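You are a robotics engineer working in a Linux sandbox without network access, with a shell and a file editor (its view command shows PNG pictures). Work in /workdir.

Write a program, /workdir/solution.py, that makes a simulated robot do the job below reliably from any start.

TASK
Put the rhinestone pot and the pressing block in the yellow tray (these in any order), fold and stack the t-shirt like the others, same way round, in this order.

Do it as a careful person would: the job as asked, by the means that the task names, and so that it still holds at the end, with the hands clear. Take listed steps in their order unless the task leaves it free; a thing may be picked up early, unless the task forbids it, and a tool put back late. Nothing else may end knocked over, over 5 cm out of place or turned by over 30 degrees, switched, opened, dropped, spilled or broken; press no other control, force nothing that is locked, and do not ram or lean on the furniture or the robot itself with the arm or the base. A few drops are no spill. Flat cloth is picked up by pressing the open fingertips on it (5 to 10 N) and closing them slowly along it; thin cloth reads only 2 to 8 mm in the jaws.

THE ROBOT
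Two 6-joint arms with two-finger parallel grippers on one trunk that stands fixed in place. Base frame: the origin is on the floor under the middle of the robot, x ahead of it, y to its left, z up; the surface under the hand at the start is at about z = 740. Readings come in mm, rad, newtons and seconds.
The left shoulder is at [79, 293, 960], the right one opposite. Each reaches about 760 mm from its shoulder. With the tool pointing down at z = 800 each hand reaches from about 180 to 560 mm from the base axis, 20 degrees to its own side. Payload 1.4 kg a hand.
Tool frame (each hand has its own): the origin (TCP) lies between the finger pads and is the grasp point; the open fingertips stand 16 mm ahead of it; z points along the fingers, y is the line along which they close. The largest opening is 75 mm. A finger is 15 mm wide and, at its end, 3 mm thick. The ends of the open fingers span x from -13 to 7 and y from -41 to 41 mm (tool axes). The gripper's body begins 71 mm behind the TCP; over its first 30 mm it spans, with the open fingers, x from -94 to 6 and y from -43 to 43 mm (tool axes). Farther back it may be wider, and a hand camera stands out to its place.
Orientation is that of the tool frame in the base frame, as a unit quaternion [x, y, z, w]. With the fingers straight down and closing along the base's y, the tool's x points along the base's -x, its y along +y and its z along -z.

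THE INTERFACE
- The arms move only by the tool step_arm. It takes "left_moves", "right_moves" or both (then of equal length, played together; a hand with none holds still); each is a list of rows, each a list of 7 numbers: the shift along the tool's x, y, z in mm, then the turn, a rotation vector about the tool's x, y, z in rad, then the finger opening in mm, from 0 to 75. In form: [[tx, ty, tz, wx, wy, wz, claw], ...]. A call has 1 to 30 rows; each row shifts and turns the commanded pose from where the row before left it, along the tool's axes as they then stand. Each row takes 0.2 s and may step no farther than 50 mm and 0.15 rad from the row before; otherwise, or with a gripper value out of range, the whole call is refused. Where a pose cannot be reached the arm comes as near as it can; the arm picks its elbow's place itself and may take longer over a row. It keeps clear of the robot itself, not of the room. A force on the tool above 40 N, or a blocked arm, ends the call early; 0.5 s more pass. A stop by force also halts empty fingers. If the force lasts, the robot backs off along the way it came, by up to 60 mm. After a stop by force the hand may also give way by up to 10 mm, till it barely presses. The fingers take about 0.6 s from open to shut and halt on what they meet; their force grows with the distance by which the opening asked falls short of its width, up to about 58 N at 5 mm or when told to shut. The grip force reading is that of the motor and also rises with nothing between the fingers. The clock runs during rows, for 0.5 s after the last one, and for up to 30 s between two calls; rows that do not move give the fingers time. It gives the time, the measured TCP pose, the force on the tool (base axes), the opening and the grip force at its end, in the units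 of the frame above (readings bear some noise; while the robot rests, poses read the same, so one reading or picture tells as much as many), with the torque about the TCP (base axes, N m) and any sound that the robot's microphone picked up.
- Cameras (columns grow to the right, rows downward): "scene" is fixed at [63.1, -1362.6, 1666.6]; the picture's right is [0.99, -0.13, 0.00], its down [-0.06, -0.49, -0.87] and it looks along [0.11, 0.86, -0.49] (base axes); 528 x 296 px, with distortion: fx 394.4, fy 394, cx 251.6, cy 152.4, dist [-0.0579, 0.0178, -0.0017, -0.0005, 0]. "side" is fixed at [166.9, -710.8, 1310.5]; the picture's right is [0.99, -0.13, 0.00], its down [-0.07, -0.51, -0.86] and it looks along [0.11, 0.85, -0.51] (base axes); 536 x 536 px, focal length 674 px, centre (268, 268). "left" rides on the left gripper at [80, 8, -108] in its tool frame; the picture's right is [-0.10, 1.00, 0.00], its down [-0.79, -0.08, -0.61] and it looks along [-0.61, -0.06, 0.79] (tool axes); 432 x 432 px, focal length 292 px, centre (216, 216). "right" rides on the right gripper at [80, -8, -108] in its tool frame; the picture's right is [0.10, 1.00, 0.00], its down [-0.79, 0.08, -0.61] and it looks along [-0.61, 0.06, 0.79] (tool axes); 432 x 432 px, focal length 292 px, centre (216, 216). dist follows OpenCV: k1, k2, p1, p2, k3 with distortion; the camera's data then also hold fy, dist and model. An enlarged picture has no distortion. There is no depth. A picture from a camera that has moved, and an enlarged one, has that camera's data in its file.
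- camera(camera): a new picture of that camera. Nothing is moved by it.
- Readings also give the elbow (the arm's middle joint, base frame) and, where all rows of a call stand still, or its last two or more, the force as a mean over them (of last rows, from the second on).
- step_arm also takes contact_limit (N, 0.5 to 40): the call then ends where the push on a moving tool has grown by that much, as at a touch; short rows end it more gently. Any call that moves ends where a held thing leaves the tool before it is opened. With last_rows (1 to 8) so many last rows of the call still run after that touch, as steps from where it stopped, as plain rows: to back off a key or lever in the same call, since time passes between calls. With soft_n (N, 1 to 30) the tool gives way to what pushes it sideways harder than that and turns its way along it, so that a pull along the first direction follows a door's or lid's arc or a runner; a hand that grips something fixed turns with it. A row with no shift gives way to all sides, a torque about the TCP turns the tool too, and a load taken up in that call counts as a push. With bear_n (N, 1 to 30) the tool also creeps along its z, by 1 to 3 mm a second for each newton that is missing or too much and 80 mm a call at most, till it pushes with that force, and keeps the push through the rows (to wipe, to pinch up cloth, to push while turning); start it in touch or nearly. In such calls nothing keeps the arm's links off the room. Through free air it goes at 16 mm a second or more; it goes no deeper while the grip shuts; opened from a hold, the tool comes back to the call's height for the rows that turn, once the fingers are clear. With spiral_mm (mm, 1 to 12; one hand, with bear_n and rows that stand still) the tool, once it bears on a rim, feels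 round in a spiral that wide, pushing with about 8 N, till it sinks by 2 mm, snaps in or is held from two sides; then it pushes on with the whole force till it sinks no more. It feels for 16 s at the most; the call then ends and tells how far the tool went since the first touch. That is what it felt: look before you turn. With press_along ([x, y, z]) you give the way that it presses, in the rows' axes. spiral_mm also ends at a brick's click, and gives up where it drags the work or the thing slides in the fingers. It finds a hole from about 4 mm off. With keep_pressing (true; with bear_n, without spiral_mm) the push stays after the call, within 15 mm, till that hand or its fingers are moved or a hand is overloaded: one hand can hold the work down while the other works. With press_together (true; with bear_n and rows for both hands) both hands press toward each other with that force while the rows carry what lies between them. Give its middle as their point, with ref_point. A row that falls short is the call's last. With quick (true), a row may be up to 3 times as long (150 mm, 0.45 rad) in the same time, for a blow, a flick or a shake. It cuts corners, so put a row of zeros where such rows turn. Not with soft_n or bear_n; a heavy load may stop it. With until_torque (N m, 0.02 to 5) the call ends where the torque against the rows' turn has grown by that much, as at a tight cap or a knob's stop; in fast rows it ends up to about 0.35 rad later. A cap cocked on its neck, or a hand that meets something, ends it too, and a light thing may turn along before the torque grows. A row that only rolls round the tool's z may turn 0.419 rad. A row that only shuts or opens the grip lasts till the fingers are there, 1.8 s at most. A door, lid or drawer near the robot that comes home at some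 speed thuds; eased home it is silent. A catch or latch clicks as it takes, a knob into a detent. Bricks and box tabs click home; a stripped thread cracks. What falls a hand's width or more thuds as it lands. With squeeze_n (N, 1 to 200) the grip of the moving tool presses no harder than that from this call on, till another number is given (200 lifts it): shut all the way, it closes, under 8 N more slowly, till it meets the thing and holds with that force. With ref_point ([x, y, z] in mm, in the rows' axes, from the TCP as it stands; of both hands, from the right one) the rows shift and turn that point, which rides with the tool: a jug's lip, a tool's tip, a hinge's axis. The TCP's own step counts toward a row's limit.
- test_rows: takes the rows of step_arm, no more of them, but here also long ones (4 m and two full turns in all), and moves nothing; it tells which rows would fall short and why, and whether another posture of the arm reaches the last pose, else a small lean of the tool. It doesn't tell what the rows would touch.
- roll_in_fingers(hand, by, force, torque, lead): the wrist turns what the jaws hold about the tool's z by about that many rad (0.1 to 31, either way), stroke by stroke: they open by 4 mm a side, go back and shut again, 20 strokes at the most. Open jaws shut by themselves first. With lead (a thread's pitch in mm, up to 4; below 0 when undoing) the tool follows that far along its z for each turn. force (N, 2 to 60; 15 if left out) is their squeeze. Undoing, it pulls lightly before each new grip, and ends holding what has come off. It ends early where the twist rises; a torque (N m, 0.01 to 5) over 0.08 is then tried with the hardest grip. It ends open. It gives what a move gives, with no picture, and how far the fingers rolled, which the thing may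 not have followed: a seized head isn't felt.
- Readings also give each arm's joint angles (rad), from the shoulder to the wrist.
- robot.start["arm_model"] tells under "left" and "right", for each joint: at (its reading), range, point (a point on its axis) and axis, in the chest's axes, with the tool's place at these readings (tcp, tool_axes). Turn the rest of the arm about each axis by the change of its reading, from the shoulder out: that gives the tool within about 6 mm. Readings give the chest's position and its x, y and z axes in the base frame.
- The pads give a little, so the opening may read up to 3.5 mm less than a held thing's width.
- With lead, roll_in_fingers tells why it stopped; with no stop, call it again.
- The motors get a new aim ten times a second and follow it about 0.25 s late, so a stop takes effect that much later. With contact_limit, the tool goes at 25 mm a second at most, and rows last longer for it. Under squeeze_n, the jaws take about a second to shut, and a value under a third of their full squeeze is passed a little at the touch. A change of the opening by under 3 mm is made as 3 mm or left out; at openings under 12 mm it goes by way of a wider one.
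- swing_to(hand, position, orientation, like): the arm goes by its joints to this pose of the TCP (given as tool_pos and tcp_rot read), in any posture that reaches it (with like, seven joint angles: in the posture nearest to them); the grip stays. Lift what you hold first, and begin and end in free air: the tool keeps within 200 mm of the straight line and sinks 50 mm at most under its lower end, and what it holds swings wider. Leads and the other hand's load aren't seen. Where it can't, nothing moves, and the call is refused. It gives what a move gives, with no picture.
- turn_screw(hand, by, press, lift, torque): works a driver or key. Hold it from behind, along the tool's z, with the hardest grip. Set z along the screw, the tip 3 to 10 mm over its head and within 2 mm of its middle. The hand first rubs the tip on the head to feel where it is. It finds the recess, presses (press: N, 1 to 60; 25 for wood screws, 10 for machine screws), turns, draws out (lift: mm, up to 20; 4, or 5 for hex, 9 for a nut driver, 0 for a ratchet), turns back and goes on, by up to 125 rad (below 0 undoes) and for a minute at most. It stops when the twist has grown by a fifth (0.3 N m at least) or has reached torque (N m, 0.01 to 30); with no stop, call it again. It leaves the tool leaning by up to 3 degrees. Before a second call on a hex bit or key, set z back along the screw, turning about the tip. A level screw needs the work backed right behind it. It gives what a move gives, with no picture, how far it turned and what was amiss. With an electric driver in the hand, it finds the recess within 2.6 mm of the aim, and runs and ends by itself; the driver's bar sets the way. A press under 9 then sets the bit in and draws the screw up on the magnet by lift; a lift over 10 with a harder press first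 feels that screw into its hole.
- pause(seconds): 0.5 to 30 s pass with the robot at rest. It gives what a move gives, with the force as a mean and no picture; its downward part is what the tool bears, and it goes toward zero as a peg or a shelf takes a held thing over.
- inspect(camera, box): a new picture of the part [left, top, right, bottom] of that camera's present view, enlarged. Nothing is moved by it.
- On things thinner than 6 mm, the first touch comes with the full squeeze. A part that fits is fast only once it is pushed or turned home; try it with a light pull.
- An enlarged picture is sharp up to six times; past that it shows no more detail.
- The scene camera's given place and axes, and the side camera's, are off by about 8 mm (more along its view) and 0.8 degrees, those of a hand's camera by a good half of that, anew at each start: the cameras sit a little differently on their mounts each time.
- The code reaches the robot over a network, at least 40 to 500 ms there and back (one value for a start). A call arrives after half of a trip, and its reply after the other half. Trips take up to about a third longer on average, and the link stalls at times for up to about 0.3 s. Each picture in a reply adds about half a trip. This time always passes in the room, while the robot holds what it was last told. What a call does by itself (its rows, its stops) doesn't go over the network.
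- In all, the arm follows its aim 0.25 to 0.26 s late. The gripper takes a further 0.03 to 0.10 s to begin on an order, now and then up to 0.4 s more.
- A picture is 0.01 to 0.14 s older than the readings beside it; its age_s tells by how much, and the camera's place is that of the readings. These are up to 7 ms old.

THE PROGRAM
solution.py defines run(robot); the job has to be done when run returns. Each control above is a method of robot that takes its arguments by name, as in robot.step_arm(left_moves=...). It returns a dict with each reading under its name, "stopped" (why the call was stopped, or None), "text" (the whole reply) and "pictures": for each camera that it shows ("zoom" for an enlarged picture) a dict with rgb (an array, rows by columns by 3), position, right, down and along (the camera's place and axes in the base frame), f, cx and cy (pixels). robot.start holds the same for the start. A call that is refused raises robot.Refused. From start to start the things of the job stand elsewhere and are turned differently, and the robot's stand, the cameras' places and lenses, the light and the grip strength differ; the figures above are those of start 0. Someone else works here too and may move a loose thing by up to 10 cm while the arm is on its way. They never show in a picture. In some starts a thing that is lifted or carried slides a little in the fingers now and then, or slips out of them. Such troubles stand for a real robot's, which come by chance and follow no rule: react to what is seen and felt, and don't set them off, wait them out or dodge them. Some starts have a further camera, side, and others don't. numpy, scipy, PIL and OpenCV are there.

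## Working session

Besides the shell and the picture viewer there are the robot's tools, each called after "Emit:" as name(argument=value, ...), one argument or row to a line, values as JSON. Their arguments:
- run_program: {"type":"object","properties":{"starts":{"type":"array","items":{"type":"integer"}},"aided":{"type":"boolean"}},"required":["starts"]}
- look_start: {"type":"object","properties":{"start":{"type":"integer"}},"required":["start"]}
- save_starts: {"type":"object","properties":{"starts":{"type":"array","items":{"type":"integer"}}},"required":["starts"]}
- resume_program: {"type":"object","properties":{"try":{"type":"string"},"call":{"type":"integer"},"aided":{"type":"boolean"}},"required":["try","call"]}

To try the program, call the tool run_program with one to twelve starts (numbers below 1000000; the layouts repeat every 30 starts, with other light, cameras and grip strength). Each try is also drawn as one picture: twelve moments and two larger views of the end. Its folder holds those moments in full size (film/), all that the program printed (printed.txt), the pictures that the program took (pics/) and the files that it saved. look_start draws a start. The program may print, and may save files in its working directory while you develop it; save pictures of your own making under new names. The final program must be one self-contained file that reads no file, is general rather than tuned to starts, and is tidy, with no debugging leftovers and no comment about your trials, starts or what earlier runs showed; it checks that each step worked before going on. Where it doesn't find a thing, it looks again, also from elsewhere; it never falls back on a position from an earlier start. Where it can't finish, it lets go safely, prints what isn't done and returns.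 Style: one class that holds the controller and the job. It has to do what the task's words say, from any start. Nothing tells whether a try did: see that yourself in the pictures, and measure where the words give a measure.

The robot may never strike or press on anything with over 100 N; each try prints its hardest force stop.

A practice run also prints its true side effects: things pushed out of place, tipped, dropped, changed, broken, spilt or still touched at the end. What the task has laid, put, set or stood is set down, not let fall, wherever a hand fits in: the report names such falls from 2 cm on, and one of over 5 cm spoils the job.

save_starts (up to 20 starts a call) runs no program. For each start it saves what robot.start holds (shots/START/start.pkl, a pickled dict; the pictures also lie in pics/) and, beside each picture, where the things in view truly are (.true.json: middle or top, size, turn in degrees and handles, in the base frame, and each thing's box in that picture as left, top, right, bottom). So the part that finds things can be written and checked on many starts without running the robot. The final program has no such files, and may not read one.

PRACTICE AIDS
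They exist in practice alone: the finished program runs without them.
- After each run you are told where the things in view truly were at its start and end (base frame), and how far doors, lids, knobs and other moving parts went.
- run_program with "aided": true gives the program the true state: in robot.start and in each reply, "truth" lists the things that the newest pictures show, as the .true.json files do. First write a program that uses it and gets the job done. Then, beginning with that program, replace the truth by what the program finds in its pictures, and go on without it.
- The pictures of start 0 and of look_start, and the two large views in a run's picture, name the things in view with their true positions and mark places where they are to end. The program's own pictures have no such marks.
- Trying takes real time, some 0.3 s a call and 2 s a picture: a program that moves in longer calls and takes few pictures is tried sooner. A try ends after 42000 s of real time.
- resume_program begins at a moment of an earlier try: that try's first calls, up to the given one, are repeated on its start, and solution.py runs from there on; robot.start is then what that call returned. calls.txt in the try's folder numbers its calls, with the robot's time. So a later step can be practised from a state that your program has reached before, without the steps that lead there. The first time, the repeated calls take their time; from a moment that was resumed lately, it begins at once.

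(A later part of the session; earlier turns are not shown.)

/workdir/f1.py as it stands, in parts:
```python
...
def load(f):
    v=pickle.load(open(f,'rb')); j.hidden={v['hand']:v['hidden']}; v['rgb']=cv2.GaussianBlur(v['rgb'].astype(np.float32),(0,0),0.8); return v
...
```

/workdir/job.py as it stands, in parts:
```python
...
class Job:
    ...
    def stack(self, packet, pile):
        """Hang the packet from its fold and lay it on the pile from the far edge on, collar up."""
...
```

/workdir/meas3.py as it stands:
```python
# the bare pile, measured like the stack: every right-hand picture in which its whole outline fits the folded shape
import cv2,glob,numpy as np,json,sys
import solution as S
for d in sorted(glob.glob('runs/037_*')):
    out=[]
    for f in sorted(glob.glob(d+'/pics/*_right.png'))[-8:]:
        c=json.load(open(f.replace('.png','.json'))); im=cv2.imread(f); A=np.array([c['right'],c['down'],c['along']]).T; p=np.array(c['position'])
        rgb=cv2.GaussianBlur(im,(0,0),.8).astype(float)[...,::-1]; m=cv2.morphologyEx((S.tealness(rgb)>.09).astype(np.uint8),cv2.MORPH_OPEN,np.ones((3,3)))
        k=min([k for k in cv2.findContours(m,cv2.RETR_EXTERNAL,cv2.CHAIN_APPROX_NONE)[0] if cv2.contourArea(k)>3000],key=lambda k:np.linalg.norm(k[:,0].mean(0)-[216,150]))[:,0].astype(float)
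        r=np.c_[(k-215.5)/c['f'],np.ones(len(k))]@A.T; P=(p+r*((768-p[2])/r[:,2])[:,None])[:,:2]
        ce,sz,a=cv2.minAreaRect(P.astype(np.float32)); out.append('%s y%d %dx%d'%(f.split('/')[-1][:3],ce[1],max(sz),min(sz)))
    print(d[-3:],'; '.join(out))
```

View /workdir/v2.png

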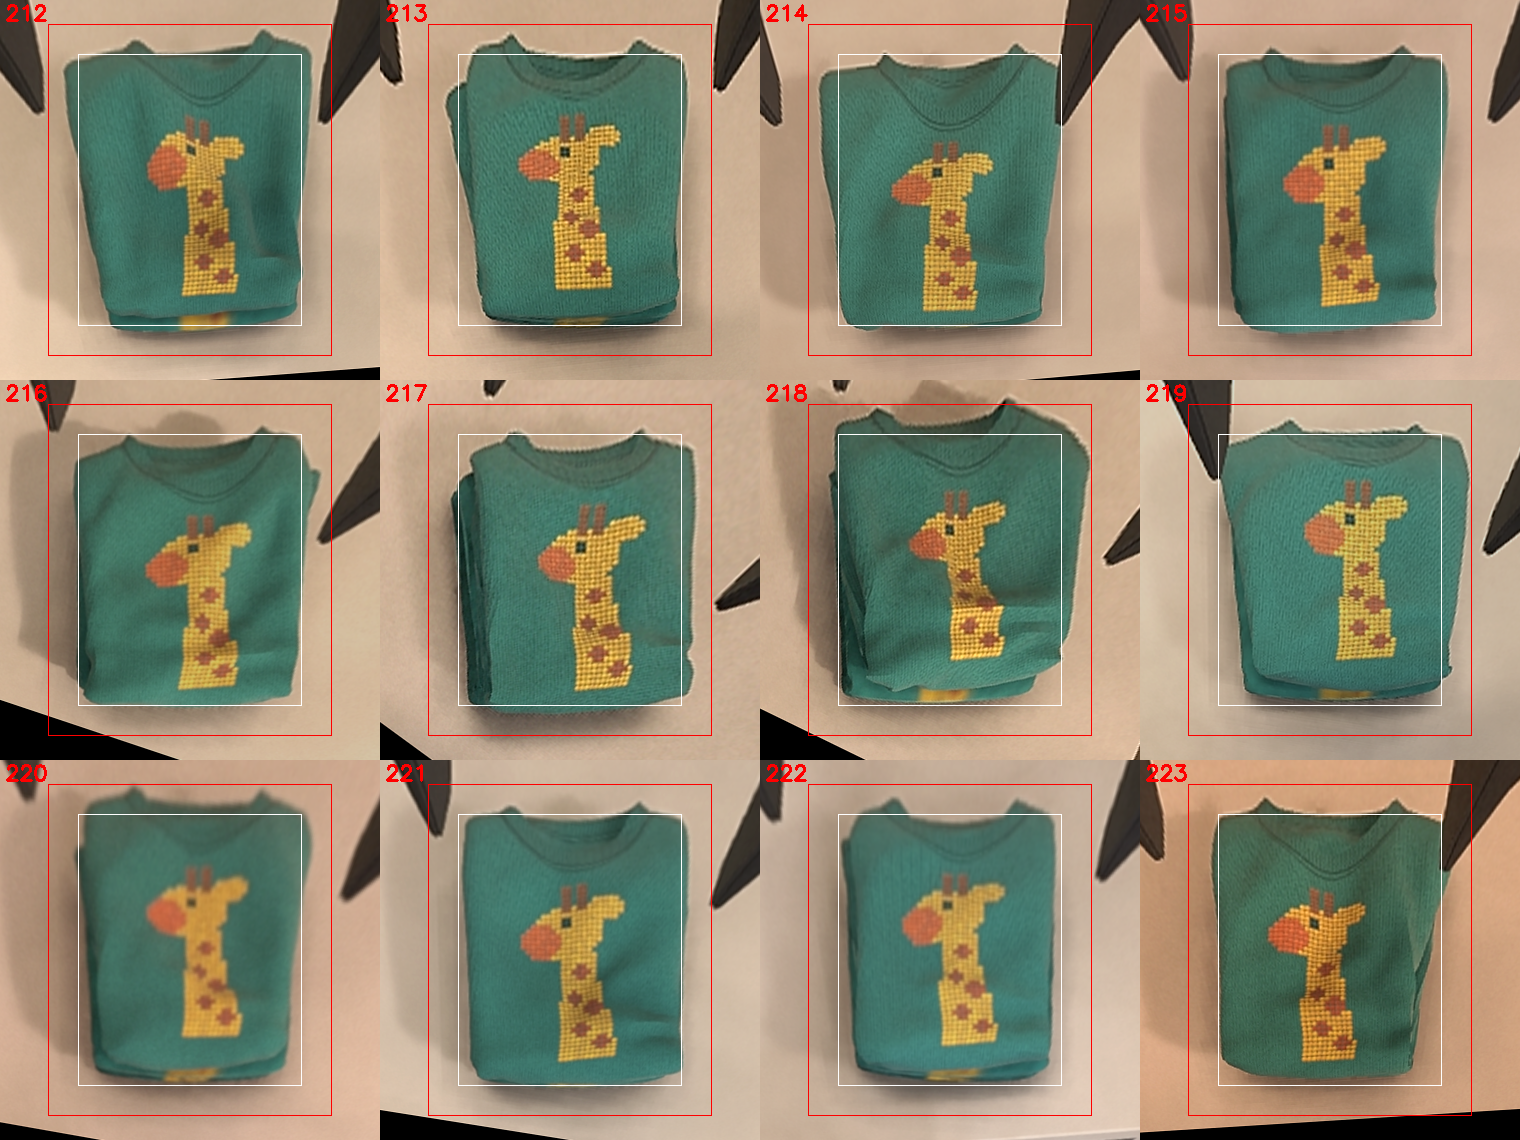

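Emit:
run_program(
  starts=[224,225,226,227,228,229,230,231,232,233,234,235],
)

```text
start 224: the program ran to its end; ended at 452 s after 208 calls; force stops 0; side effects: none; picture: runs/038_start224/film.png
truly, at the start (base frame, mm): rhinestone pot middle [304.0, 172.0, 756.0], turned -69.0 degrees; yellow tray top [537.0, 218.0, 744.0], turned -90.0 degrees; pressing block middle [410.0, 109.0, 753.0], turned -154.0 degrees; teal t-shirt middle [493.0, -120.0, 742.0], its own corners (two of the hem, then the upper outer ends) [[262.0, -287.0, 742.0], [262.0, 46.0, 742.0], [608.0, 132.0, 743.0], [608.0, -372.0, 743.0]], the middle of its top edge [696.0, -120.0, 742.0], 100% lying open; yellow tray middle [537.0, 218.0, 752.0], turned -90.0 degrees
truly, at the end (base frame, mm): rhinestone pot middle [578.0, 220.0, 760.0], turned -39.0 degrees; yellow tray top [537.0, 218.0, 744.0], turned -90.0 degrees; pressing block middle [504.0, 222.0, 757.0], turned 179.0 degrees; teal t-shirt middle [426.0, -505.0, 795.0], its own corners (two of the hem, then the upper outer ends) [[516.0, -451.0, 788.0], [512.0, -540.0, 794.0], [453.0, -457.0, 795.0], [458.0, -547.0, 792.0]], the middle of its top edge [543.0, -518.0, 783.0], 28% lying open; folded teal t-shirt middle [441.0, -505.0, 771.0], turned -85.0 degrees; folded teal t-shirt middle [454.0, -501.0, 750.0], turned -86.0 degrees; yellow tray middle [537.0, 218.0, 752.0], turned -90.0 degrees

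start 225: the program ran to its end; ended at 469 s after 201 calls; force stops 0; side effects: none; picture: runs/038_start225/film.png
truly, at the start (base frame, mm): rhinestone pot middle [402.0, 287.0, 756.0], turned 21.0 degrees; yellow tray top [587.0, 218.0, 744.0], turned -90.0 degrees; pressing block middle [359.0, 146.0, 753.0], turned 17.0 degrees; teal t-shirt middle [543.0, -120.0, 742.0], its own corners (two of the hem, then the upper outer ends) [[312.0, -287.0, 742.0], [312.0, 46.0, 742.0], [658.0, 132.0, 743.0], [658.0, -372.0, 743.0]], the middle of its top edge [746.0, -120.0, 742.0], 100% lying open; yellow tray middle [587.0, 218.0, 752.0], turned -90.0 degrees
truly, at the end (base frame, mm): rhinestone pot middle [640.0, 223.0, 760.0], turned 21.0 degrees; yellow tray top [587.0, 218.0, 744.0], turned -90.0 degrees; pressing block middle [560.0, 219.0, 757.0], turned -1.0 degrees; teal t-shirt middle [481.0, -501.0, 794.0], its own corners (two of the hem, then the upper outer ends) [[591.0, -455.0, 786.0], [574.0, -550.0, 788.0], [538.0, -481.0, 796.0], [514.0, -538.0, 790.0]], the middle of its top edge [590.0, -503.0, 784.0], 27% lying open; folded teal t-shirt middle [496.0, -497.0, 771.0], turned -93.0 degrees; folded teal t-shirt middle [507.0, -501.0, 750.0], turned -94.0 degrees; yellow tray middle [587.0, 218.0, 752.0], turned -90.0 degrees

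start 226: the program ran to its end; ended at 494 s after 222 calls; force stops 0; side effects: none; picture: runs/038_start226/film.png
truly, at the start (base frame, mm): rhinestone pot middle [349.0, 362.0, 756.0], turned 116.0 degrees; yellow tray top [587.0, 268.0, 744.0], turned -90.0 degrees; pressing block middle [416.0, 182.0, 753.0], turned -94.0 degrees; teal t-shirt middle [543.0, -70.0, 742.0], its own corners (two of the hem, then the upper outer ends) [[312.0, -237.0, 742.0], [312.0, 96.0, 742.0], [658.0, 182.0, 743.0], [658.0, -322.0, 743.0]], the middle of its top edge [746.0, -70.0, 742.0], 100% lying open; yellow tray middle [587.0, 268.0, 752.0], turned -90.0 degrees
truly, at the end (base frame, mm): rhinestone pot middle [629.0, 274.0, 760.0], turned 118.0 degrees; yellow tray top [587.0, 268.0, 744.0], turned -90.0 degrees; pressing block middle [557.0, 268.0, 757.0], turned 179.0 degrees; teal t-shirt middle [508.0, -459.0, 796.0], its own corners (two of the hem, then the upper outer ends) [[617.0, -422.0, 787.0], [597.0, -506.0, 792.0], [576.0, -416.0, 803.0], [538.0, -518.0, 794.0]], the middle of its top edge [618.0, -464.0, 783.0], 26% lying open; folded teal t-shirt middle [513.0, -461.0, 771.0], turned -98.0 degrees; folded teal t-shirt middle [523.0, -469.0, 750.0], turned -99.0 degrees; yellow tray middle [587.0, 268.0, 752.0], turned -90.0 degrees

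start 227: the program ran to its end; ended at 474 s after 201 calls; force stops 0; side effects: none; picture: runs/038_start227/film.png
truly, at the start (base frame, mm): rhinestone pot middle [428.0, 280.0, 756.0], turned -94.0 degrees; yellow tray top [587.0, 268.0, 744.0], turned -90.0 degrees; pressing block middle [364.0, 197.0, 753.0], turned 127.0 degrees; teal t-shirt middle [543.0, -70.0, 742.0], its own corners (two of the hem, then the upper outer ends) [[312.0, -237.0, 742.0], [312.0, 96.0, 742.0], [658.0, 182.0, 743.0], [658.0, -322.0, 743.0]], the middle of its top edge [746.0, -70.0, 742.0], 100% lying open; yellow tray middle [587.0, 268.0, 752.0], turned -90.0 degrees
truly, at the end (base frame, mm): rhinestone pot middle [632.0, 271.0, 760.0], turned -94.0 degrees; yellow tray top [587.0, 268.0, 744.0], turned -90.0 degrees; pressing block middle [563.0, 266.0, 757.0], turned 180.0 degrees; teal t-shirt middle [434.0, -443.0, 797.0], its own corners (two of the hem, then the upper outer ends) [[529.0, -397.0, 788.0], [514.0, -480.0, 789.0], [476.0, -395.0, 800.0], [487.0, -499.0, 803.0]], the middle of its top edge [551.0, -450.0, 783.0], 27% lying open; folded teal t-shirt middle [444.0, -444.0, 771.0], turned -89.0 degrees; folded teal t-shirt middle [456.0, -444.0, 750.0], turned -90.0 degrees; yellow tray middle [587.0, 268.0, 752.0], turned -90.0 degrees

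start 228: the program ran to its end; ended at 435 s after 203 calls; force stops 0; side effects: none; picture: runs/038_start228/film.png
truly, at the start (base frame, mm): rhinestone pot middle [348.0, 248.0, 756.0], turned 24.0 degrees; yellow tray top [535.0, 196.0, 744.0], turned -119.0 degrees; pressing block middle [374.0, 100.0, 753.0], turned -93.0 degrees; teal t-shirt middle [543.0, -170.0, 742.0], its own corners (two of the hem, then the upper outer ends) [[312.0, -337.0, 742.0], [312.0, -4.0, 742.0], [658.0, 82.0, 743.0], [658.0, -422.0, 743.0]], the middle of its top edge [746.0, -170.0, 742.0], 100% lying open; yellow tray middle [535.0, 196.0, 752.0], turned -119.0 degrees
truly, at the end (base frame, mm): rhinestone pot middle [577.0, 181.0, 760.0], turned 28.0 degrees; yellow tray top [535.0, 196.0, 744.0], turned -119.0 degrees; pressing block middle [512.0, 212.0, 757.0], turned -29.0 degrees; teal t-shirt middle [441.0, -548.0, 794.0], its own corners (two of the hem, then the upper outer ends) [[534.0, -507.0, 786.0], [533.0, -593.0, 794.0], [501.0, -518.0, 801.0], [486.0, -602.0, 793.0]], the middle of its top edge [556.0, -556.0, 783.0], 28% lying open; folded teal t-shirt middle [454.0, -552.0, 771.0], turned -92.0 degrees; folded teal t-shirt middle [465.0, -553.0, 750.0], turned -92.0 degrees; yellow tray middle [535.0, 196.0, 752.0], turned -119.0 degrees

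start 229: the program ran to its end; ended at 446 s after 217 calls; force stops 0; side effects: none; picture: runs/038_start229/film.png
truly, at the start (base frame, mm): rhinestone pot middle [405.0, 402.0, 756.0], turned -50.0 degrees; yellow tray top [487.0, 268.0, 744.0], turned -90.0 degrees; pressing block middle [323.0, 227.0, 753.0], turned -8.0 degrees; teal t-shirt middle [443.0, -70.0, 742.0], its own corners (two of the hem, then the upper outer ends) [[212.0, -237.0, 742.0], [212.0, 96.0, 742.0], [558.0, 182.0, 743.0], [558.0, -322.0, 743.0]], the middle of its top edge [646.0, -70.0, 742.0], 100% lying open; yellow tray middle [487.0, 268.0, 752.0], turned -90.0 degrees
truly, at the end (base frame, mm): rhinestone pot middle [532.0, 275.0, 760.0], turned -47.0 degrees; yellow tray top [487.0, 268.0, 744.0], turned -90.0 degrees; pressing block middle [458.0, 267.0, 757.0], turned -2.0 degrees; teal t-shirt middle [482.0, -463.0, 795.0], its own corners (two of the hem, then the upper outer ends) [[561.0, -396.0, 786.0], [572.0, -497.0, 791.0], [530.0, -411.0, 794.0], [535.0, -511.0, 795.0]], the middle of its top edge [592.0, -477.0, 784.0], 27% lying open; folded teal t-shirt middle [489.0, -457.0, 771.0], turned -80.0 degrees; yellow tray middle [487.0, 268.0, 752.0], turned -90.0 degrees; folded teal t-shirt middle [502.0, -451.0, 750.0], turned -81.0 degrees

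start 230: the program ran to its end; ended at 472 s after 227 calls; force stops 1, the hardest at 40 N; side effects: none; picture: runs/038_start230/film.png
truly, at the start (base frame, mm): rhinestone pot middle [283.0, 136.0, 756.0], turned 86.0 degrees; yellow tray top [487.0, 168.0, 744.0], turned -90.0 degrees; pressing block middle [257.0, 46.0, 753.0], turned -79.0 degrees; teal t-shirt middle [443.0, -170.0, 742.0], its own corners (two of the hem, then the upper outer ends) [[212.0, -337.0, 742.0], [212.0, -4.0, 742.0], [558.0, 82.0, 743.0], [558.0, -422.0, 743.0]], the middle of its top edge [646.0, -170.0, 742.0], 100% lying open; yellow tray middle [487.0, 168.0, 752.0], turned -90.0 degrees
truly, at the end (base frame, mm): rhinestone pot middle [532.0, 169.0, 760.0], turned 56.0 degrees; yellow tray top [487.0, 168.0, 744.0], turned -90.0 degrees; pressing block middle [453.0, 169.0, 757.0], turned -1.0 degrees; teal t-shirt middle [378.0, -550.0, 795.0], its own corners (two of the hem, then the upper outer ends) [[436.0, -469.0, 786.0], [470.0, -544.0, 793.0], [405.0, -483.0, 795.0], [448.0, -580.0, 798.0]], the middle of its top edge [479.0, -495.0, 783.0], 27% lying open; folded teal t-shirt middle [395.0, -536.0, 771.0], turned -61.0 degrees; folded teal t-shirt middle [403.0, -536.0, 750.0], turned -62.0 degrees; yellow tray middle [487.0, 168.0, 752.0], turned -90.0 degrees

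start 231: the program ran to its end; ended at 497 s after 215 calls; force stops 0; side effects: none; picture: runs/038_start231/film.png
truly, at the start (base frame, mm): rhinestone pot middle [279.0, 60.0, 756.0], turned 24.0 degrees; yellow tray top [487.0, 168.0, 744.0], turned -90.0 degrees; pressing block middle [267.0, 159.0, 753.0], turned 69.0 degrees; teal t-shirt middle [443.0, -170.0, 742.0], its own corners (two of the hem, then the upper outer ends) [[212.0, -337.0, 742.0], [212.0, -4.0, 742.0], [558.0, 82.0, 743.0], [558.0, -422.0, 743.0]], the middle of its top edge [646.0, -170.0, 742.0], 100% lying open; yellow tray middle [487.0, 168.0, 752.0], turned -90.0 degrees
truly, at the end (base frame, mm): rhinestone pot middle [529.0, 170.0, 760.0], turned -36.0 degrees; yellow tray top [487.0, 168.0, 744.0], turned -90.0 degrees; pressing block middle [449.0, 165.0, 757.0], turned 0.0 degrees; teal t-shirt middle [475.0, -529.0, 797.0], its own corners (two of the hem, then the upper outer ends) [[551.0, -512.0, 794.0], [558.0, -559.0, 794.0], [530.0, -518.0, 798.0], [520.0, -595.0, 797.0]], the middle of its top edge [587.0, -541.0, 783.0], 25% lying open; folded teal t-shirt middle [490.0, -532.0, 771.0], turned -94.0 degrees; folded teal t-shirt middle [501.0, -537.0, 750.0], turned -94.0 degrees; yellow tray middle [487.0, 168.0, 752.0], turned -90.0 degrees

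start 232: the program ran to its end; ended at 487 s after 211 calls; force stops 0; side effects: none; picture: runs/038_start232/film.png
truly, at the start (base frame, mm): rhinestone pot middle [318.0, 342.0, 756.0], turned 67.0 degrees; yellow tray top [487.0, 268.0, 744.0], turned -90.0 degrees; pressing block middle [260.0, 194.0, 753.0], turned -168.0 degrees; teal t-shirt middle [443.0, -70.0, 742.0], its own corners (two of the hem, then the upper outer ends) [[212.0, -237.0, 742.0], [212.0, 96.0, 742.0], [558.0, 182.0, 743.0], [558.0, -322.0, 743.0]], the middle of its top edge [646.0, -70.0, 742.0], 100% lying open; yellow tray middle [487.0, 268.0, 752.0], turned -90.0 degrees
truly, at the end (base frame, mm): rhinestone pot middle [536.0, 269.0, 760.0], turned 68.0 degrees; yellow tray top [487.0, 268.0, 744.0], turned -90.0 degrees; pressing block middle [464.0, 266.0, 757.0], turned -179.0 degrees; teal t-shirt middle [370.0, -472.0, 796.0], its own corners (two of the hem, then the upper outer ends) [[438.0, -395.0, 786.0], [460.0, -516.0, 793.0], [441.0, -419.0, 798.0], [436.0, -515.0, 798.0]], the middle of its top edge [482.0, -463.0, 783.0], 27% lying open; folded teal t-shirt middle [374.0, -468.0, 771.0], turned -84.0 degrees; folded teal t-shirt middle [386.0, -463.0, 750.0], turned -84.0 degrees; yellow tray middle [487.0, 268.0, 752.0], turned -90.0 degrees

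start 233: the program ran to its end; ended at 469 s after 202 calls; force stops 0; side effects: none; picture: runs/038_start233/film.png
truly, at the start (base frame, mm): rhinestone pot middle [377.0, 261.0, 756.0], turned -121.0 degrees; yellow tray top [537.0, 218.0, 744.0], turned -90.0 degrees; pressing block middle [386.0, 129.0, 753.0], turned 166.0 degrees; teal t-shirt middle [493.0, -120.0, 742.0], its own corners (two of the hem, then the upper outer ends) [[262.0, -287.0, 742.0], [262.0, 46.0, 742.0], [608.0, 132.0, 743.0], [608.0, -372.0, 743.0]], the middle of its top edge [696.0, -120.0, 742.0], 100% lying open; yellow tray middle [537.0, 218.0, 752.0], turned -90.0 degrees
truly, at the end (base frame, mm): rhinestone pot middle [578.0, 222.0, 760.0], turned -121.0 degrees; yellow tray top [537.0, 218.0, 744.0], turned -90.0 degrees; pressing block middle [513.0, 218.0, 757.0], turned -179.0 degrees; teal t-shirt middle [412.0, -485.0, 795.0], its own corners (two of the hem, then the upper outer ends) [[487.0, -418.0, 792.0], [508.0, -529.0, 786.0], [467.0, -438.0, 800.0], [464.0, -526.0, 796.0]], the middle of its top edge [525.0, -469.0, 783.0], 28% lying open; folded teal t-shirt middle [422.0, -481.0, 771.0], turned -85.0 degrees; folded teal t-shirt middle [436.0, -477.0, 750.0], turned -86.0 degrees; yellow tray middle [537.0, 218.0, 752.0], turned -90.0 degrees

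start 234: the program ran to its end; ended at 484 s after 212 calls; force stops 0; side effects: none; picture: runs/038_start234/film.png
truly, at the start (base frame, mm): rhinestone pot middle [265.0, 355.0, 756.0], turned -109.0 degrees; yellow tray top [487.0, 318.0, 744.0], turned -90.0 degrees; pressing block middle [302.0, 239.0, 753.0], turned -78.0 degrees; teal t-shirt middle [443.0, -20.0, 742.0], its own corners (two of the hem, then the upper outer ends) [[212.0, -187.0, 742.0], [212.0, 146.0, 742.0], [558.0, 232.0, 743.0], [558.0, -272.0, 743.0]], the middle of its top edge [646.0, -20.0, 742.0], 100% lying open; yellow tray middle [487.0, 318.0, 752.0], turned -90.0 degrees
truly, at the end (base frame, mm): rhinestone pot middle [533.0, 319.0, 760.0], turned -48.0 degrees; yellow tray top [487.0, 318.0, 744.0], turned -90.0 degrees; pressing block middle [454.0, 321.0, 757.0], turned 1.0 degrees; teal t-shirt middle [482.0, -397.0, 796.0], its own corners (two of the hem, then the upper outer ends) [[573.0, -405.0, 796.0], [552.0, -476.0, 795.0], [562.0, -379.0, 800.0], [511.0, -469.0, 796.0]], the middle of its top edge [589.0, -434.0, 783.0], 27% lying open; folded teal t-shirt middle [494.0, -405.0, 771.0], turned -108.0 degrees; yellow tray middle [487.0, 318.0, 752.0], turned -90.0 degrees; folded teal t-shirt middle [502.0, -409.0, 750.0], turned -108.0 degrees

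start 235: the program ran to its end; ended at 424 s after 202 calls; force stops 0; side effects: none; picture: runs/038_start235/film.png
truly, at the start (base frame, mm): rhinestone pot middle [448.0, 155.0, 756.0], turned 12.0 degrees; yellow tray top [587.0, 168.0, 744.0], turned -90.0 degrees; pressing block middle [350.0, 262.0, 753.0], turned -175.0 degrees; teal t-shirt middle [543.0, -170.0, 742.0], its own corners (two of the hem, then the upper outer ends) [[312.0, -337.0, 742.0], [312.0, -4.0, 742.0], [658.0, 82.0, 743.0], [658.0, -422.0, 743.0]], the middle of its top edge [746.0, -170.0, 742.0], 100% lying open; yellow tray middle [587.0, 168.0, 752.0], turned -90.0 degrees
truly, at the end (base frame, mm): rhinestone pot middle [635.0, 171.0, 760.0], turned 10.0 degrees; yellow tray top [587.0, 168.0, 744.0], turned -90.0 degrees; pressing block middle [561.0, 169.0, 757.0], turned -179.0 degrees; teal t-shirt middle [454.0, -511.0, 794.0], its own corners (two of the hem, then the upper outer ends) [[554.0, -458.0, 786.0], [548.0, -557.0, 789.0], [522.0, -484.0, 793.0], [497.0, -554.0, 796.0]], the middle of its top edge [565.0, -530.0, 783.0], 28% lying open; folded teal t-shirt middle [459.0, -513.0, 771.0], turned -95.0 degrees; folded teal t-shirt middle [469.0, -516.0, 750.0], turned -94.0 degrees; yellow tray middle [587.0, 168.0, 752.0], turned -90.0 degrees
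```

```bash
cd /workdir && cat > meas.py <<'E'
import numpy as np
T={224:((426,-505),(543,-518),(441,-505),-85),225:((481,-501),(590,-503),(496,-497),-93),226:((508,-459),(618,-464),(513,-461),-98),
227:((434,-443),(551,-450),(444,-444),-89),228:((441,-548),(556,-556),(454,-552),-92),229:((482,-463),(592,-477),(489,-457),-80),
230:((378,-550),(479,-495),(395,-536),-61),231:((475,-529),(587,-541),(490,-532),-94),232:((370,-472),(482,-463),(374,-468),-84),
233:((412,-485),(525,-469),(422,-481),-85),234:((482,-397),(589,-434),(494,-405),-108),235:((454,-511),(565,-530),(459,-513),-95)}
for s,(c,n,p,y) in T.items():
    a=np.radians(y+90); R=np.array([[np.cos(a),-np.sin(a)],[np.sin(a),np.cos(a)]])
    print(s,'middle',((np.array(c)-p)@R).round(),'neck',((np.array(n)-p)@R).round())
E
python meas.py; sed 's/037_/038_/; s/\[-8:\]/[-10:]/' meas3.py > m5.py; python m5.py; for d in runs/038_*; do echo $d $(grep -c swing_to $d/calls.txt) $(grep swing_to $d/calls.txt | cut -d' ' -f2 | tr '\n' ' ') "$(cat $d/printed.txt)"; done
```

```text
224 middle [-15.   1.] neck [100. -22.]
225 middle [-15.  -5.] neck [94. -1.]
226 middle [-5.  1.] neck [104.  12.]
227 middle [-10.   1.] neck [107.  -8.]
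228 middle [-13.   4.] neck [102.  -0.]
229 middle [-8. -5.] neck [ 98. -38.]
230 middle [-22.  -4.] neck [93. -5.]
231 middle [-15.   2.] neck [97. -2.]
232 middle [-4. -4.] neck [108.  -6.]
233 middle [-10.  -3.] neck [104.   3.]
234 middle [-14.   4.] neck [99.  2.]
235 middle [-5.  2.] neck [107.  -8.]
224 110 y-144 437x265; 138 y-96 300x291; 163 y-31 297x155; 186 y-36 189x170; 189 y-488 216x168; 197 y-8 208x164; 207 y-230 205x174; 209 y-7 208x164; 238 y-228 224x200; 248 y-492 233x197
225 130 y-90 324x296; 155 y-21 330x173; 179 y-24 214x184; 182 y-500 211x174; 190 y19 226x178; 200 y-224 212x176; 203 y18 223x177; 228 y-229 227x212; 238 y-502 225x209; 240 y-502 227x210
226 129 y-82 441x269; 156 y-75 306x280; 181 y-7 306x147; 204 y-11 193x165; 206 y-450 210x176; 214 y33 208x158; 225 y-191 207x175; 227 y34 208x159; 252 y-184 226x195; 262 y-440 233x195
227 132 y-67 326x315; 157 y-3 321x172; 181 y0 204x184; 183 y-441 210x186; 185 y-445 225x186; 193 y28 226x174; 204 y-208 221x185; 206 y27 226x175; 231 y-206 246x204; 241 y-448 255x205
228 105 y-203 450x266; 133 y-109 322x284; 158 y-33 316x160; 183 y-20 196x165; 185 y-543 207x177; 193 y-44 215x171; 203 y-274 208x177; 205 y-44 214x171; 231 y-274 226x207; 241 y-536 225x200
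229 159 y-4 299x151; 173 y-4 319x152; 197 y-5 215x157; 199 y-489 222x181; 201 y-481 219x182; 209 y14 230x163; 220 y-232 221x182; 222 y14 231x163; 247 y-222 247x222; 257 y-473 242x222
230 168 y-17 328x154; 192 y-20 207x156; 195 y-565 221x182; 203 y-12 224x159; 213 y-565 220x182; 223 y-267 220x182; 225 y-14 223x159; 250 y-274 244x206; 259 y-485 243x206; 268 y-571 243x213
231 170 y4 320x151; 193 y1 215x154; 196 y-550 225x178; 198 y-551 220x181; 206 y-5 222x154; 216 y-259 218x181; 218 y-7 221x154; 244 y-260 241x185; 254 y-551 250x187; 256 y-548 243x186
232 130 y-62 313x303; 155 y0 315x156; 169 y2 330x157; 192 y2 216x160; 195 y-490 221x183; 203 y72 237x165; 213 y-188 222x182; 215 y70 235x163; 241 y-188 245x209; 251 y-497 243x214
233 106 y-121 464x262; 134 y-69 318x316; 159 y-10 333x165; 182 y-18 201x180; 185 y-485 221x183; 193 y31 222x180; 203 y-205 219x183; 205 y31 220x181; 231 y-210 243x213; 241 y-499 244x213
234 155 y-18 291x157; 169 y-19 308x156; 193 y-10 209x160; 195 y-406 224x187; 197 y-409 221x187; 205 y36 229x165; 214 y-219 222x182; 216 y33 228x165; 242 y-219 240x207; 250 y-405 238x210
235 104 y-180 480x262; 132 y-80 333x316; 157 y-6 341x173; 181 y3 220x177; 183 y-544 223x183; 191 y-3 234x171; 202 y-272 222x183; 204 y-5 233x171; 229 y-274 243x226; 239 y-544 247x222
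runs/038_start224 2 382.4 383.3 
runs/038_start225 0 
runs/038_start226 1 76.2 
runs/038_start227 0 
runs/038_start228 0 
runs/038_start229 0 
runs/038_start230 1 346.6 
runs/038_start231 0 
runs/038_start232 0 
runs/038_start233 0 
runs/038_start234 0 
runs/038_start235 0 
```

```bash
cd /workdir && sed -i 's/^BARE=.*/BARE={224:(210,171),225:(211,174),226:(210,176),227:(225,186),228:(207,177),229:(219,182),230:(221,182),231:(220,181),232:(221,183),233:(221,183),234:(221,187),235:(223,183)}/' meas4.py && python meas4.py 38 | tail -12
```

```text
224 length 236 widths [181. 193. 200.] ends [-5.  6.] sides beyond pile L [-12.  -4.   0.] R [16. 14. 16.] turn -7
225 length 232 widths [180. 197. 207.] ends [-7.  0.] sides beyond pile L [0. 1. 3.] R [ 2. 13. 20.] turn 2
226 length 236 widths [169. 178. 189.] ends [-5.  7.] sides beyond pile L [ 2.  5. 10.] R [-10. -10.  -4.] turn 2
227 length 239 widths [173. 182. 191.] ends [-4. 11.] sides beyond pile L [-4. -4. -0.] R [-0.  3.  8.] turn -2
228 length 229 widths [177. 190. 201.] ends [2. 6.] sides beyond pile L [-7. -1.  6.] R [ 7.  9. 12.] turn 1
229 length 233 widths [174. 193. 210.] ends [-10.  -2.] sides beyond pile L [-22. -10.   2.] R [20. 20. 24.] turn -10
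230 length 232 widths [191. 204. 205.] ends [-9. -2.] sides beyond pile L [28. 16.  9.] R [-14.   5.  13.] turn 5
231 length 233 widths [166. 172. 178.] ends [-8.  0.] sides beyond pile L [8. 3. 3.] R [-19. -14.  -9.] turn 6
232 length 233 widths [166. 182. 203.] ends [-2.  7.] sides beyond pile L [1. 1. 4.] R [-12.  -2.  15.] turn 0
233 length 234 widths [179. 195. 203.] ends [-6.  4.] sides beyond pile L [5. 7. 6.] R [-3.  5. 14.] turn 0
234 length 229 widths [173. 178. 194.] ends [2. 6.] sides beyond pile L [ 9.  7. 12.] R [-12. -12.  -2.] turn 5
235 length 239 widths [172. 193. 206.] ends [-7.  7.] sides beyond pile L [-9.  5.  8.] R [ 4.  5. 14.] turn 0
```

View /workdir/v2.png

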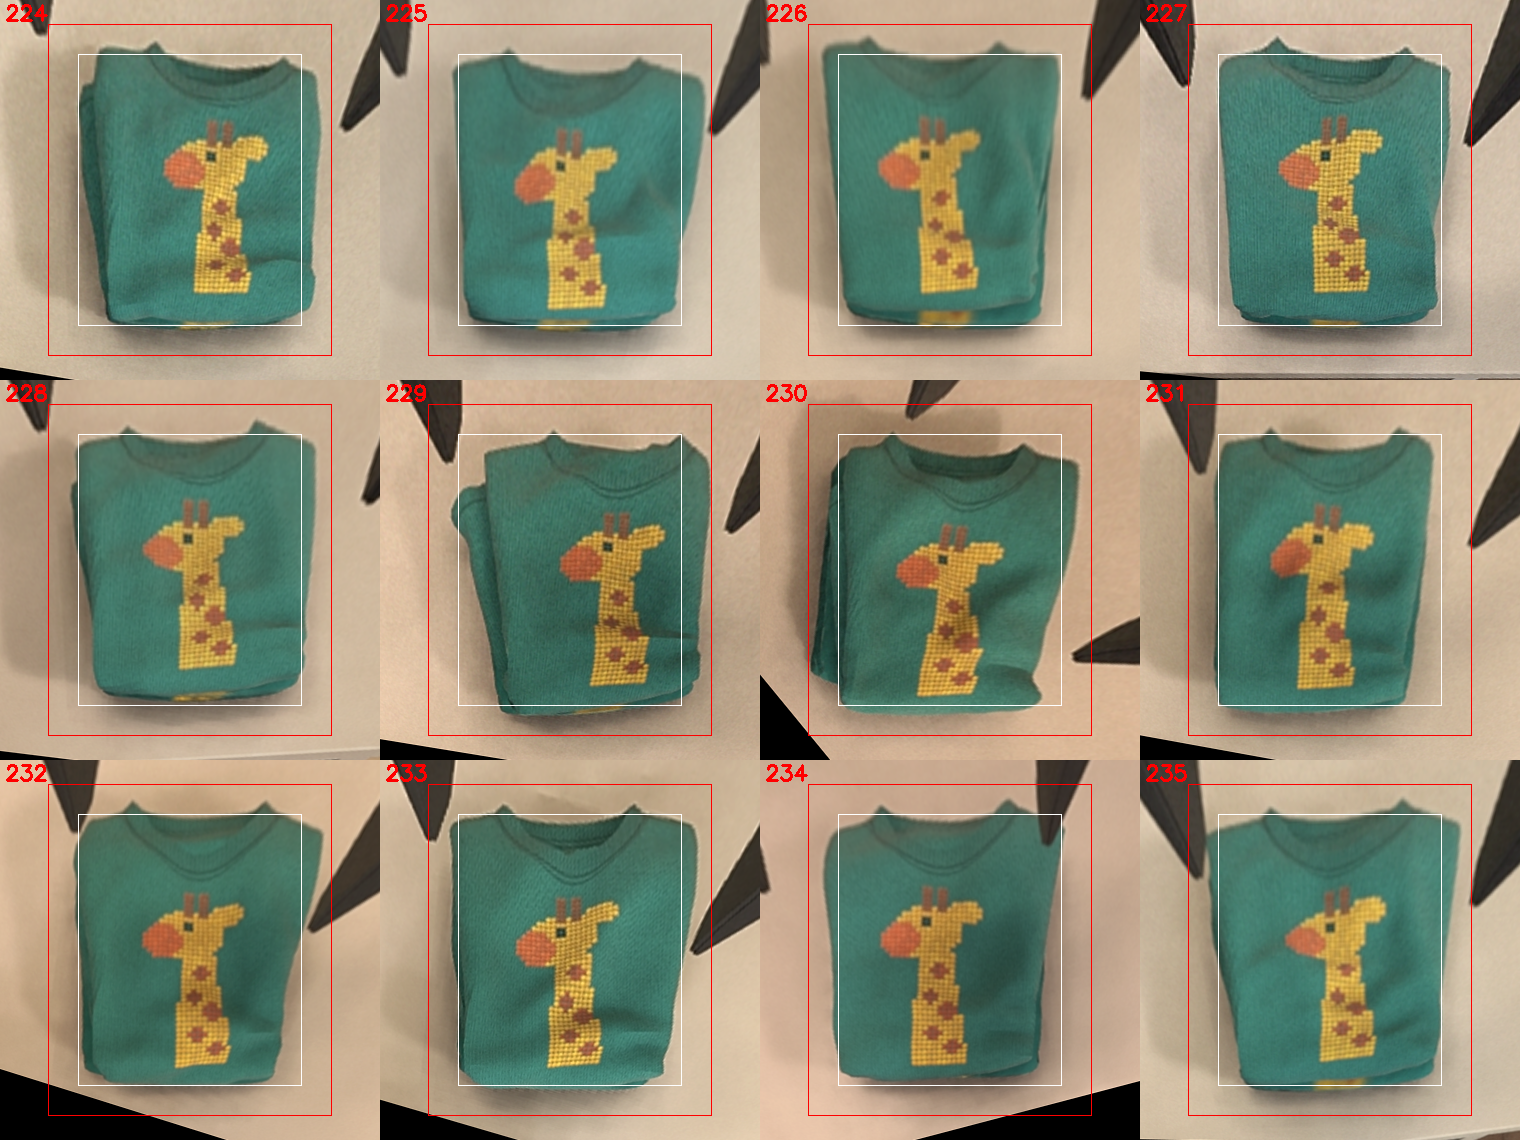

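```bash
cd /workdir && python - <<'E'
import cv2,glob,numpy as np,json
def rect(f,z):
    c=json.load(open(f.replace('.png','.json'))); im=cv2.imread(f); A=np.array([c['right'],c['down'],c['along']]).T; p=np.array(c['position'])
    r=A@np.r_[(np.array([216,120])-216)/c['f'],1]; o=p+r*(z-p[2])/r[2]; R=250 if z<750 else 190
    X,Y=np.meshgrid(o[0]+np.linspace(R,-R,380),o[1]+np.linspace(R,-R,380),indexing='ij')
    q=(np.stack([X,Y,X*0+z],-1)-p)@A; v=cv2.remap(im,(215.5+c['f']*q[...,:2]/q[...,2:]).astype(np.float32),None,cv2.INTER_CUBIC).astype(float)
    v=(v*min(2.2,200/np.percentile(v,90))).clip(0,255).astype(np.uint8); cv2.putText(v,f.split('start')[1].replace('/pics/',' '),(5,20),0,0.6,(0,0,255),2); return v
L=[(229,173,746),(229,197,752),(229,209,752),(229,222,752),(229,247,790),(229,257,790),(230,250,790),(230,259,790)]
ims=[rect(f'runs/038_start{s}/pics/{n}_right.png',z) for s,n,z in L]
cv2.imwrite('v3.png',np.vstack([np.hstack(ims[i:i+4]) for i in range(0,8,4)]))
E
```

```text
(no output)
```

View /workdir/v3.png

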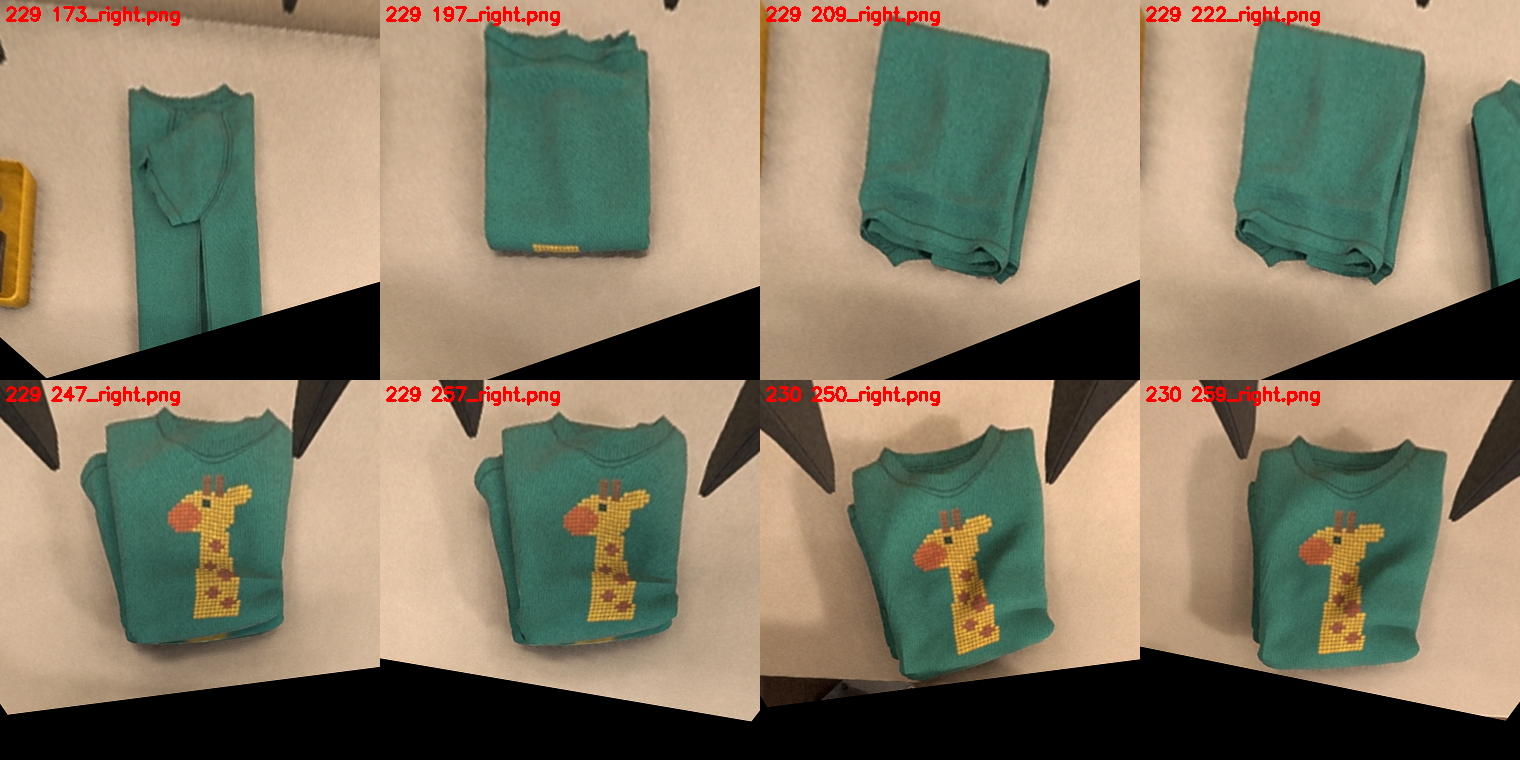

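View /workdir/runs/038_start230/film.png

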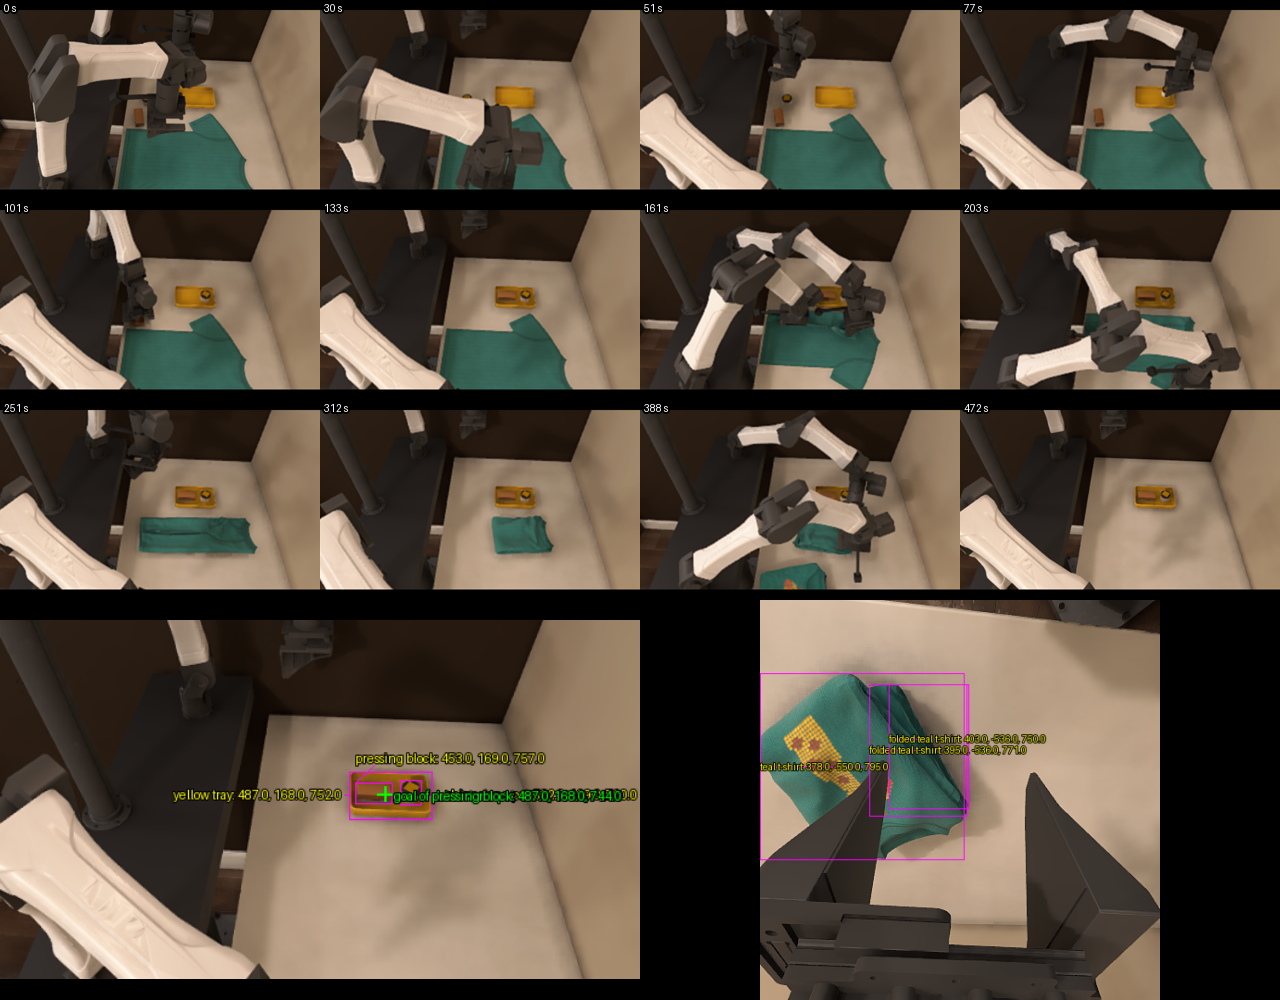

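```bash
cd /workdir && cmp solution.py runs/037_start212/solution.py && cmp solution.py runs/038_start235/solution.py && echo "same as tested"; grep -n "open(\|truth\|pickle\|# dev\|self.note\|self.shot" solution.py; grep -n "^class \|^import \|^from \|print(" solution.py; grep -n "#" solution.py | cut -c1-140; grep -B7 -A3 swing_to runs/038_start230/calls.txt; ls runs/038_start230/pics | grep png | tail -9 | tr '\n' ' '
```

```text
same as tested
9:from contextlib import suppress
11:import cv2
12:import numpy as np
13:from numpy import radians as rad
14:from scipy.optimize import least_squares
15:from scipy.spatial import cKDTree
16:from scipy.spatial.transform import Rotation
194:class Job:
648:    def footprint(self, name):
653:        return (np.abs(local(self.footprint(name), self.seen["tray"])) < TRAY - 2).all()
692:        block, footprint = self.seen["block"], self.footprint("block")
1113:            print(f"Not done: {'; '.join(text for _, text in steps)} ({trouble}).")
30:# Spheres that cover an arm: link (upper arm, forearm, wrist, tool), centre and radius; the last two are the fingers.
49:# What is looked for: its colour, its outline and holes from above, between which heights, the angles to try,
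50:# and how well it has to fit. "fallen" is the pot on its side in the tray, "toppled" the block on its side.
59:# What goes in the tray: half length and half width, and its place along the tray.
63:# From where each hand looks at the flat shirt: along and across it, the hand's turn and its height.
65:# The table stands in a corner: how far the walls are behind and to the left of the flat shirt's hem.
67:# How far from the shirt's middle its left (1) and right (-1) side are folded, at the hem and at the shoulder.
69:# The packet's way onto the pile: along and across it, height over it, the two hands' lean and their pitch.
208:    # ---- kinematics
301:    # ---- moving
413:    # ---- seeing
646:    # ---- the tray
780:    # ---- the shirt
1094:    # ---- the job
165 331.1 s step_arm
166 334.6 s step_arm
167 334.7 s camera
168 340.5 s step_arm
169 342.8 s step_arm
170 344.2 s step_arm
171 345.8 s step_arm
172 346.6 s swing_to
173 347.9 s step_arm
174 349.5 s step_arm
175 352.3 s step_arm
192_right.png 195_right.png 203_right.png 213_right.png 223_right.png 225_right.png 250_right.png 259_right.png 268_right.png 
```

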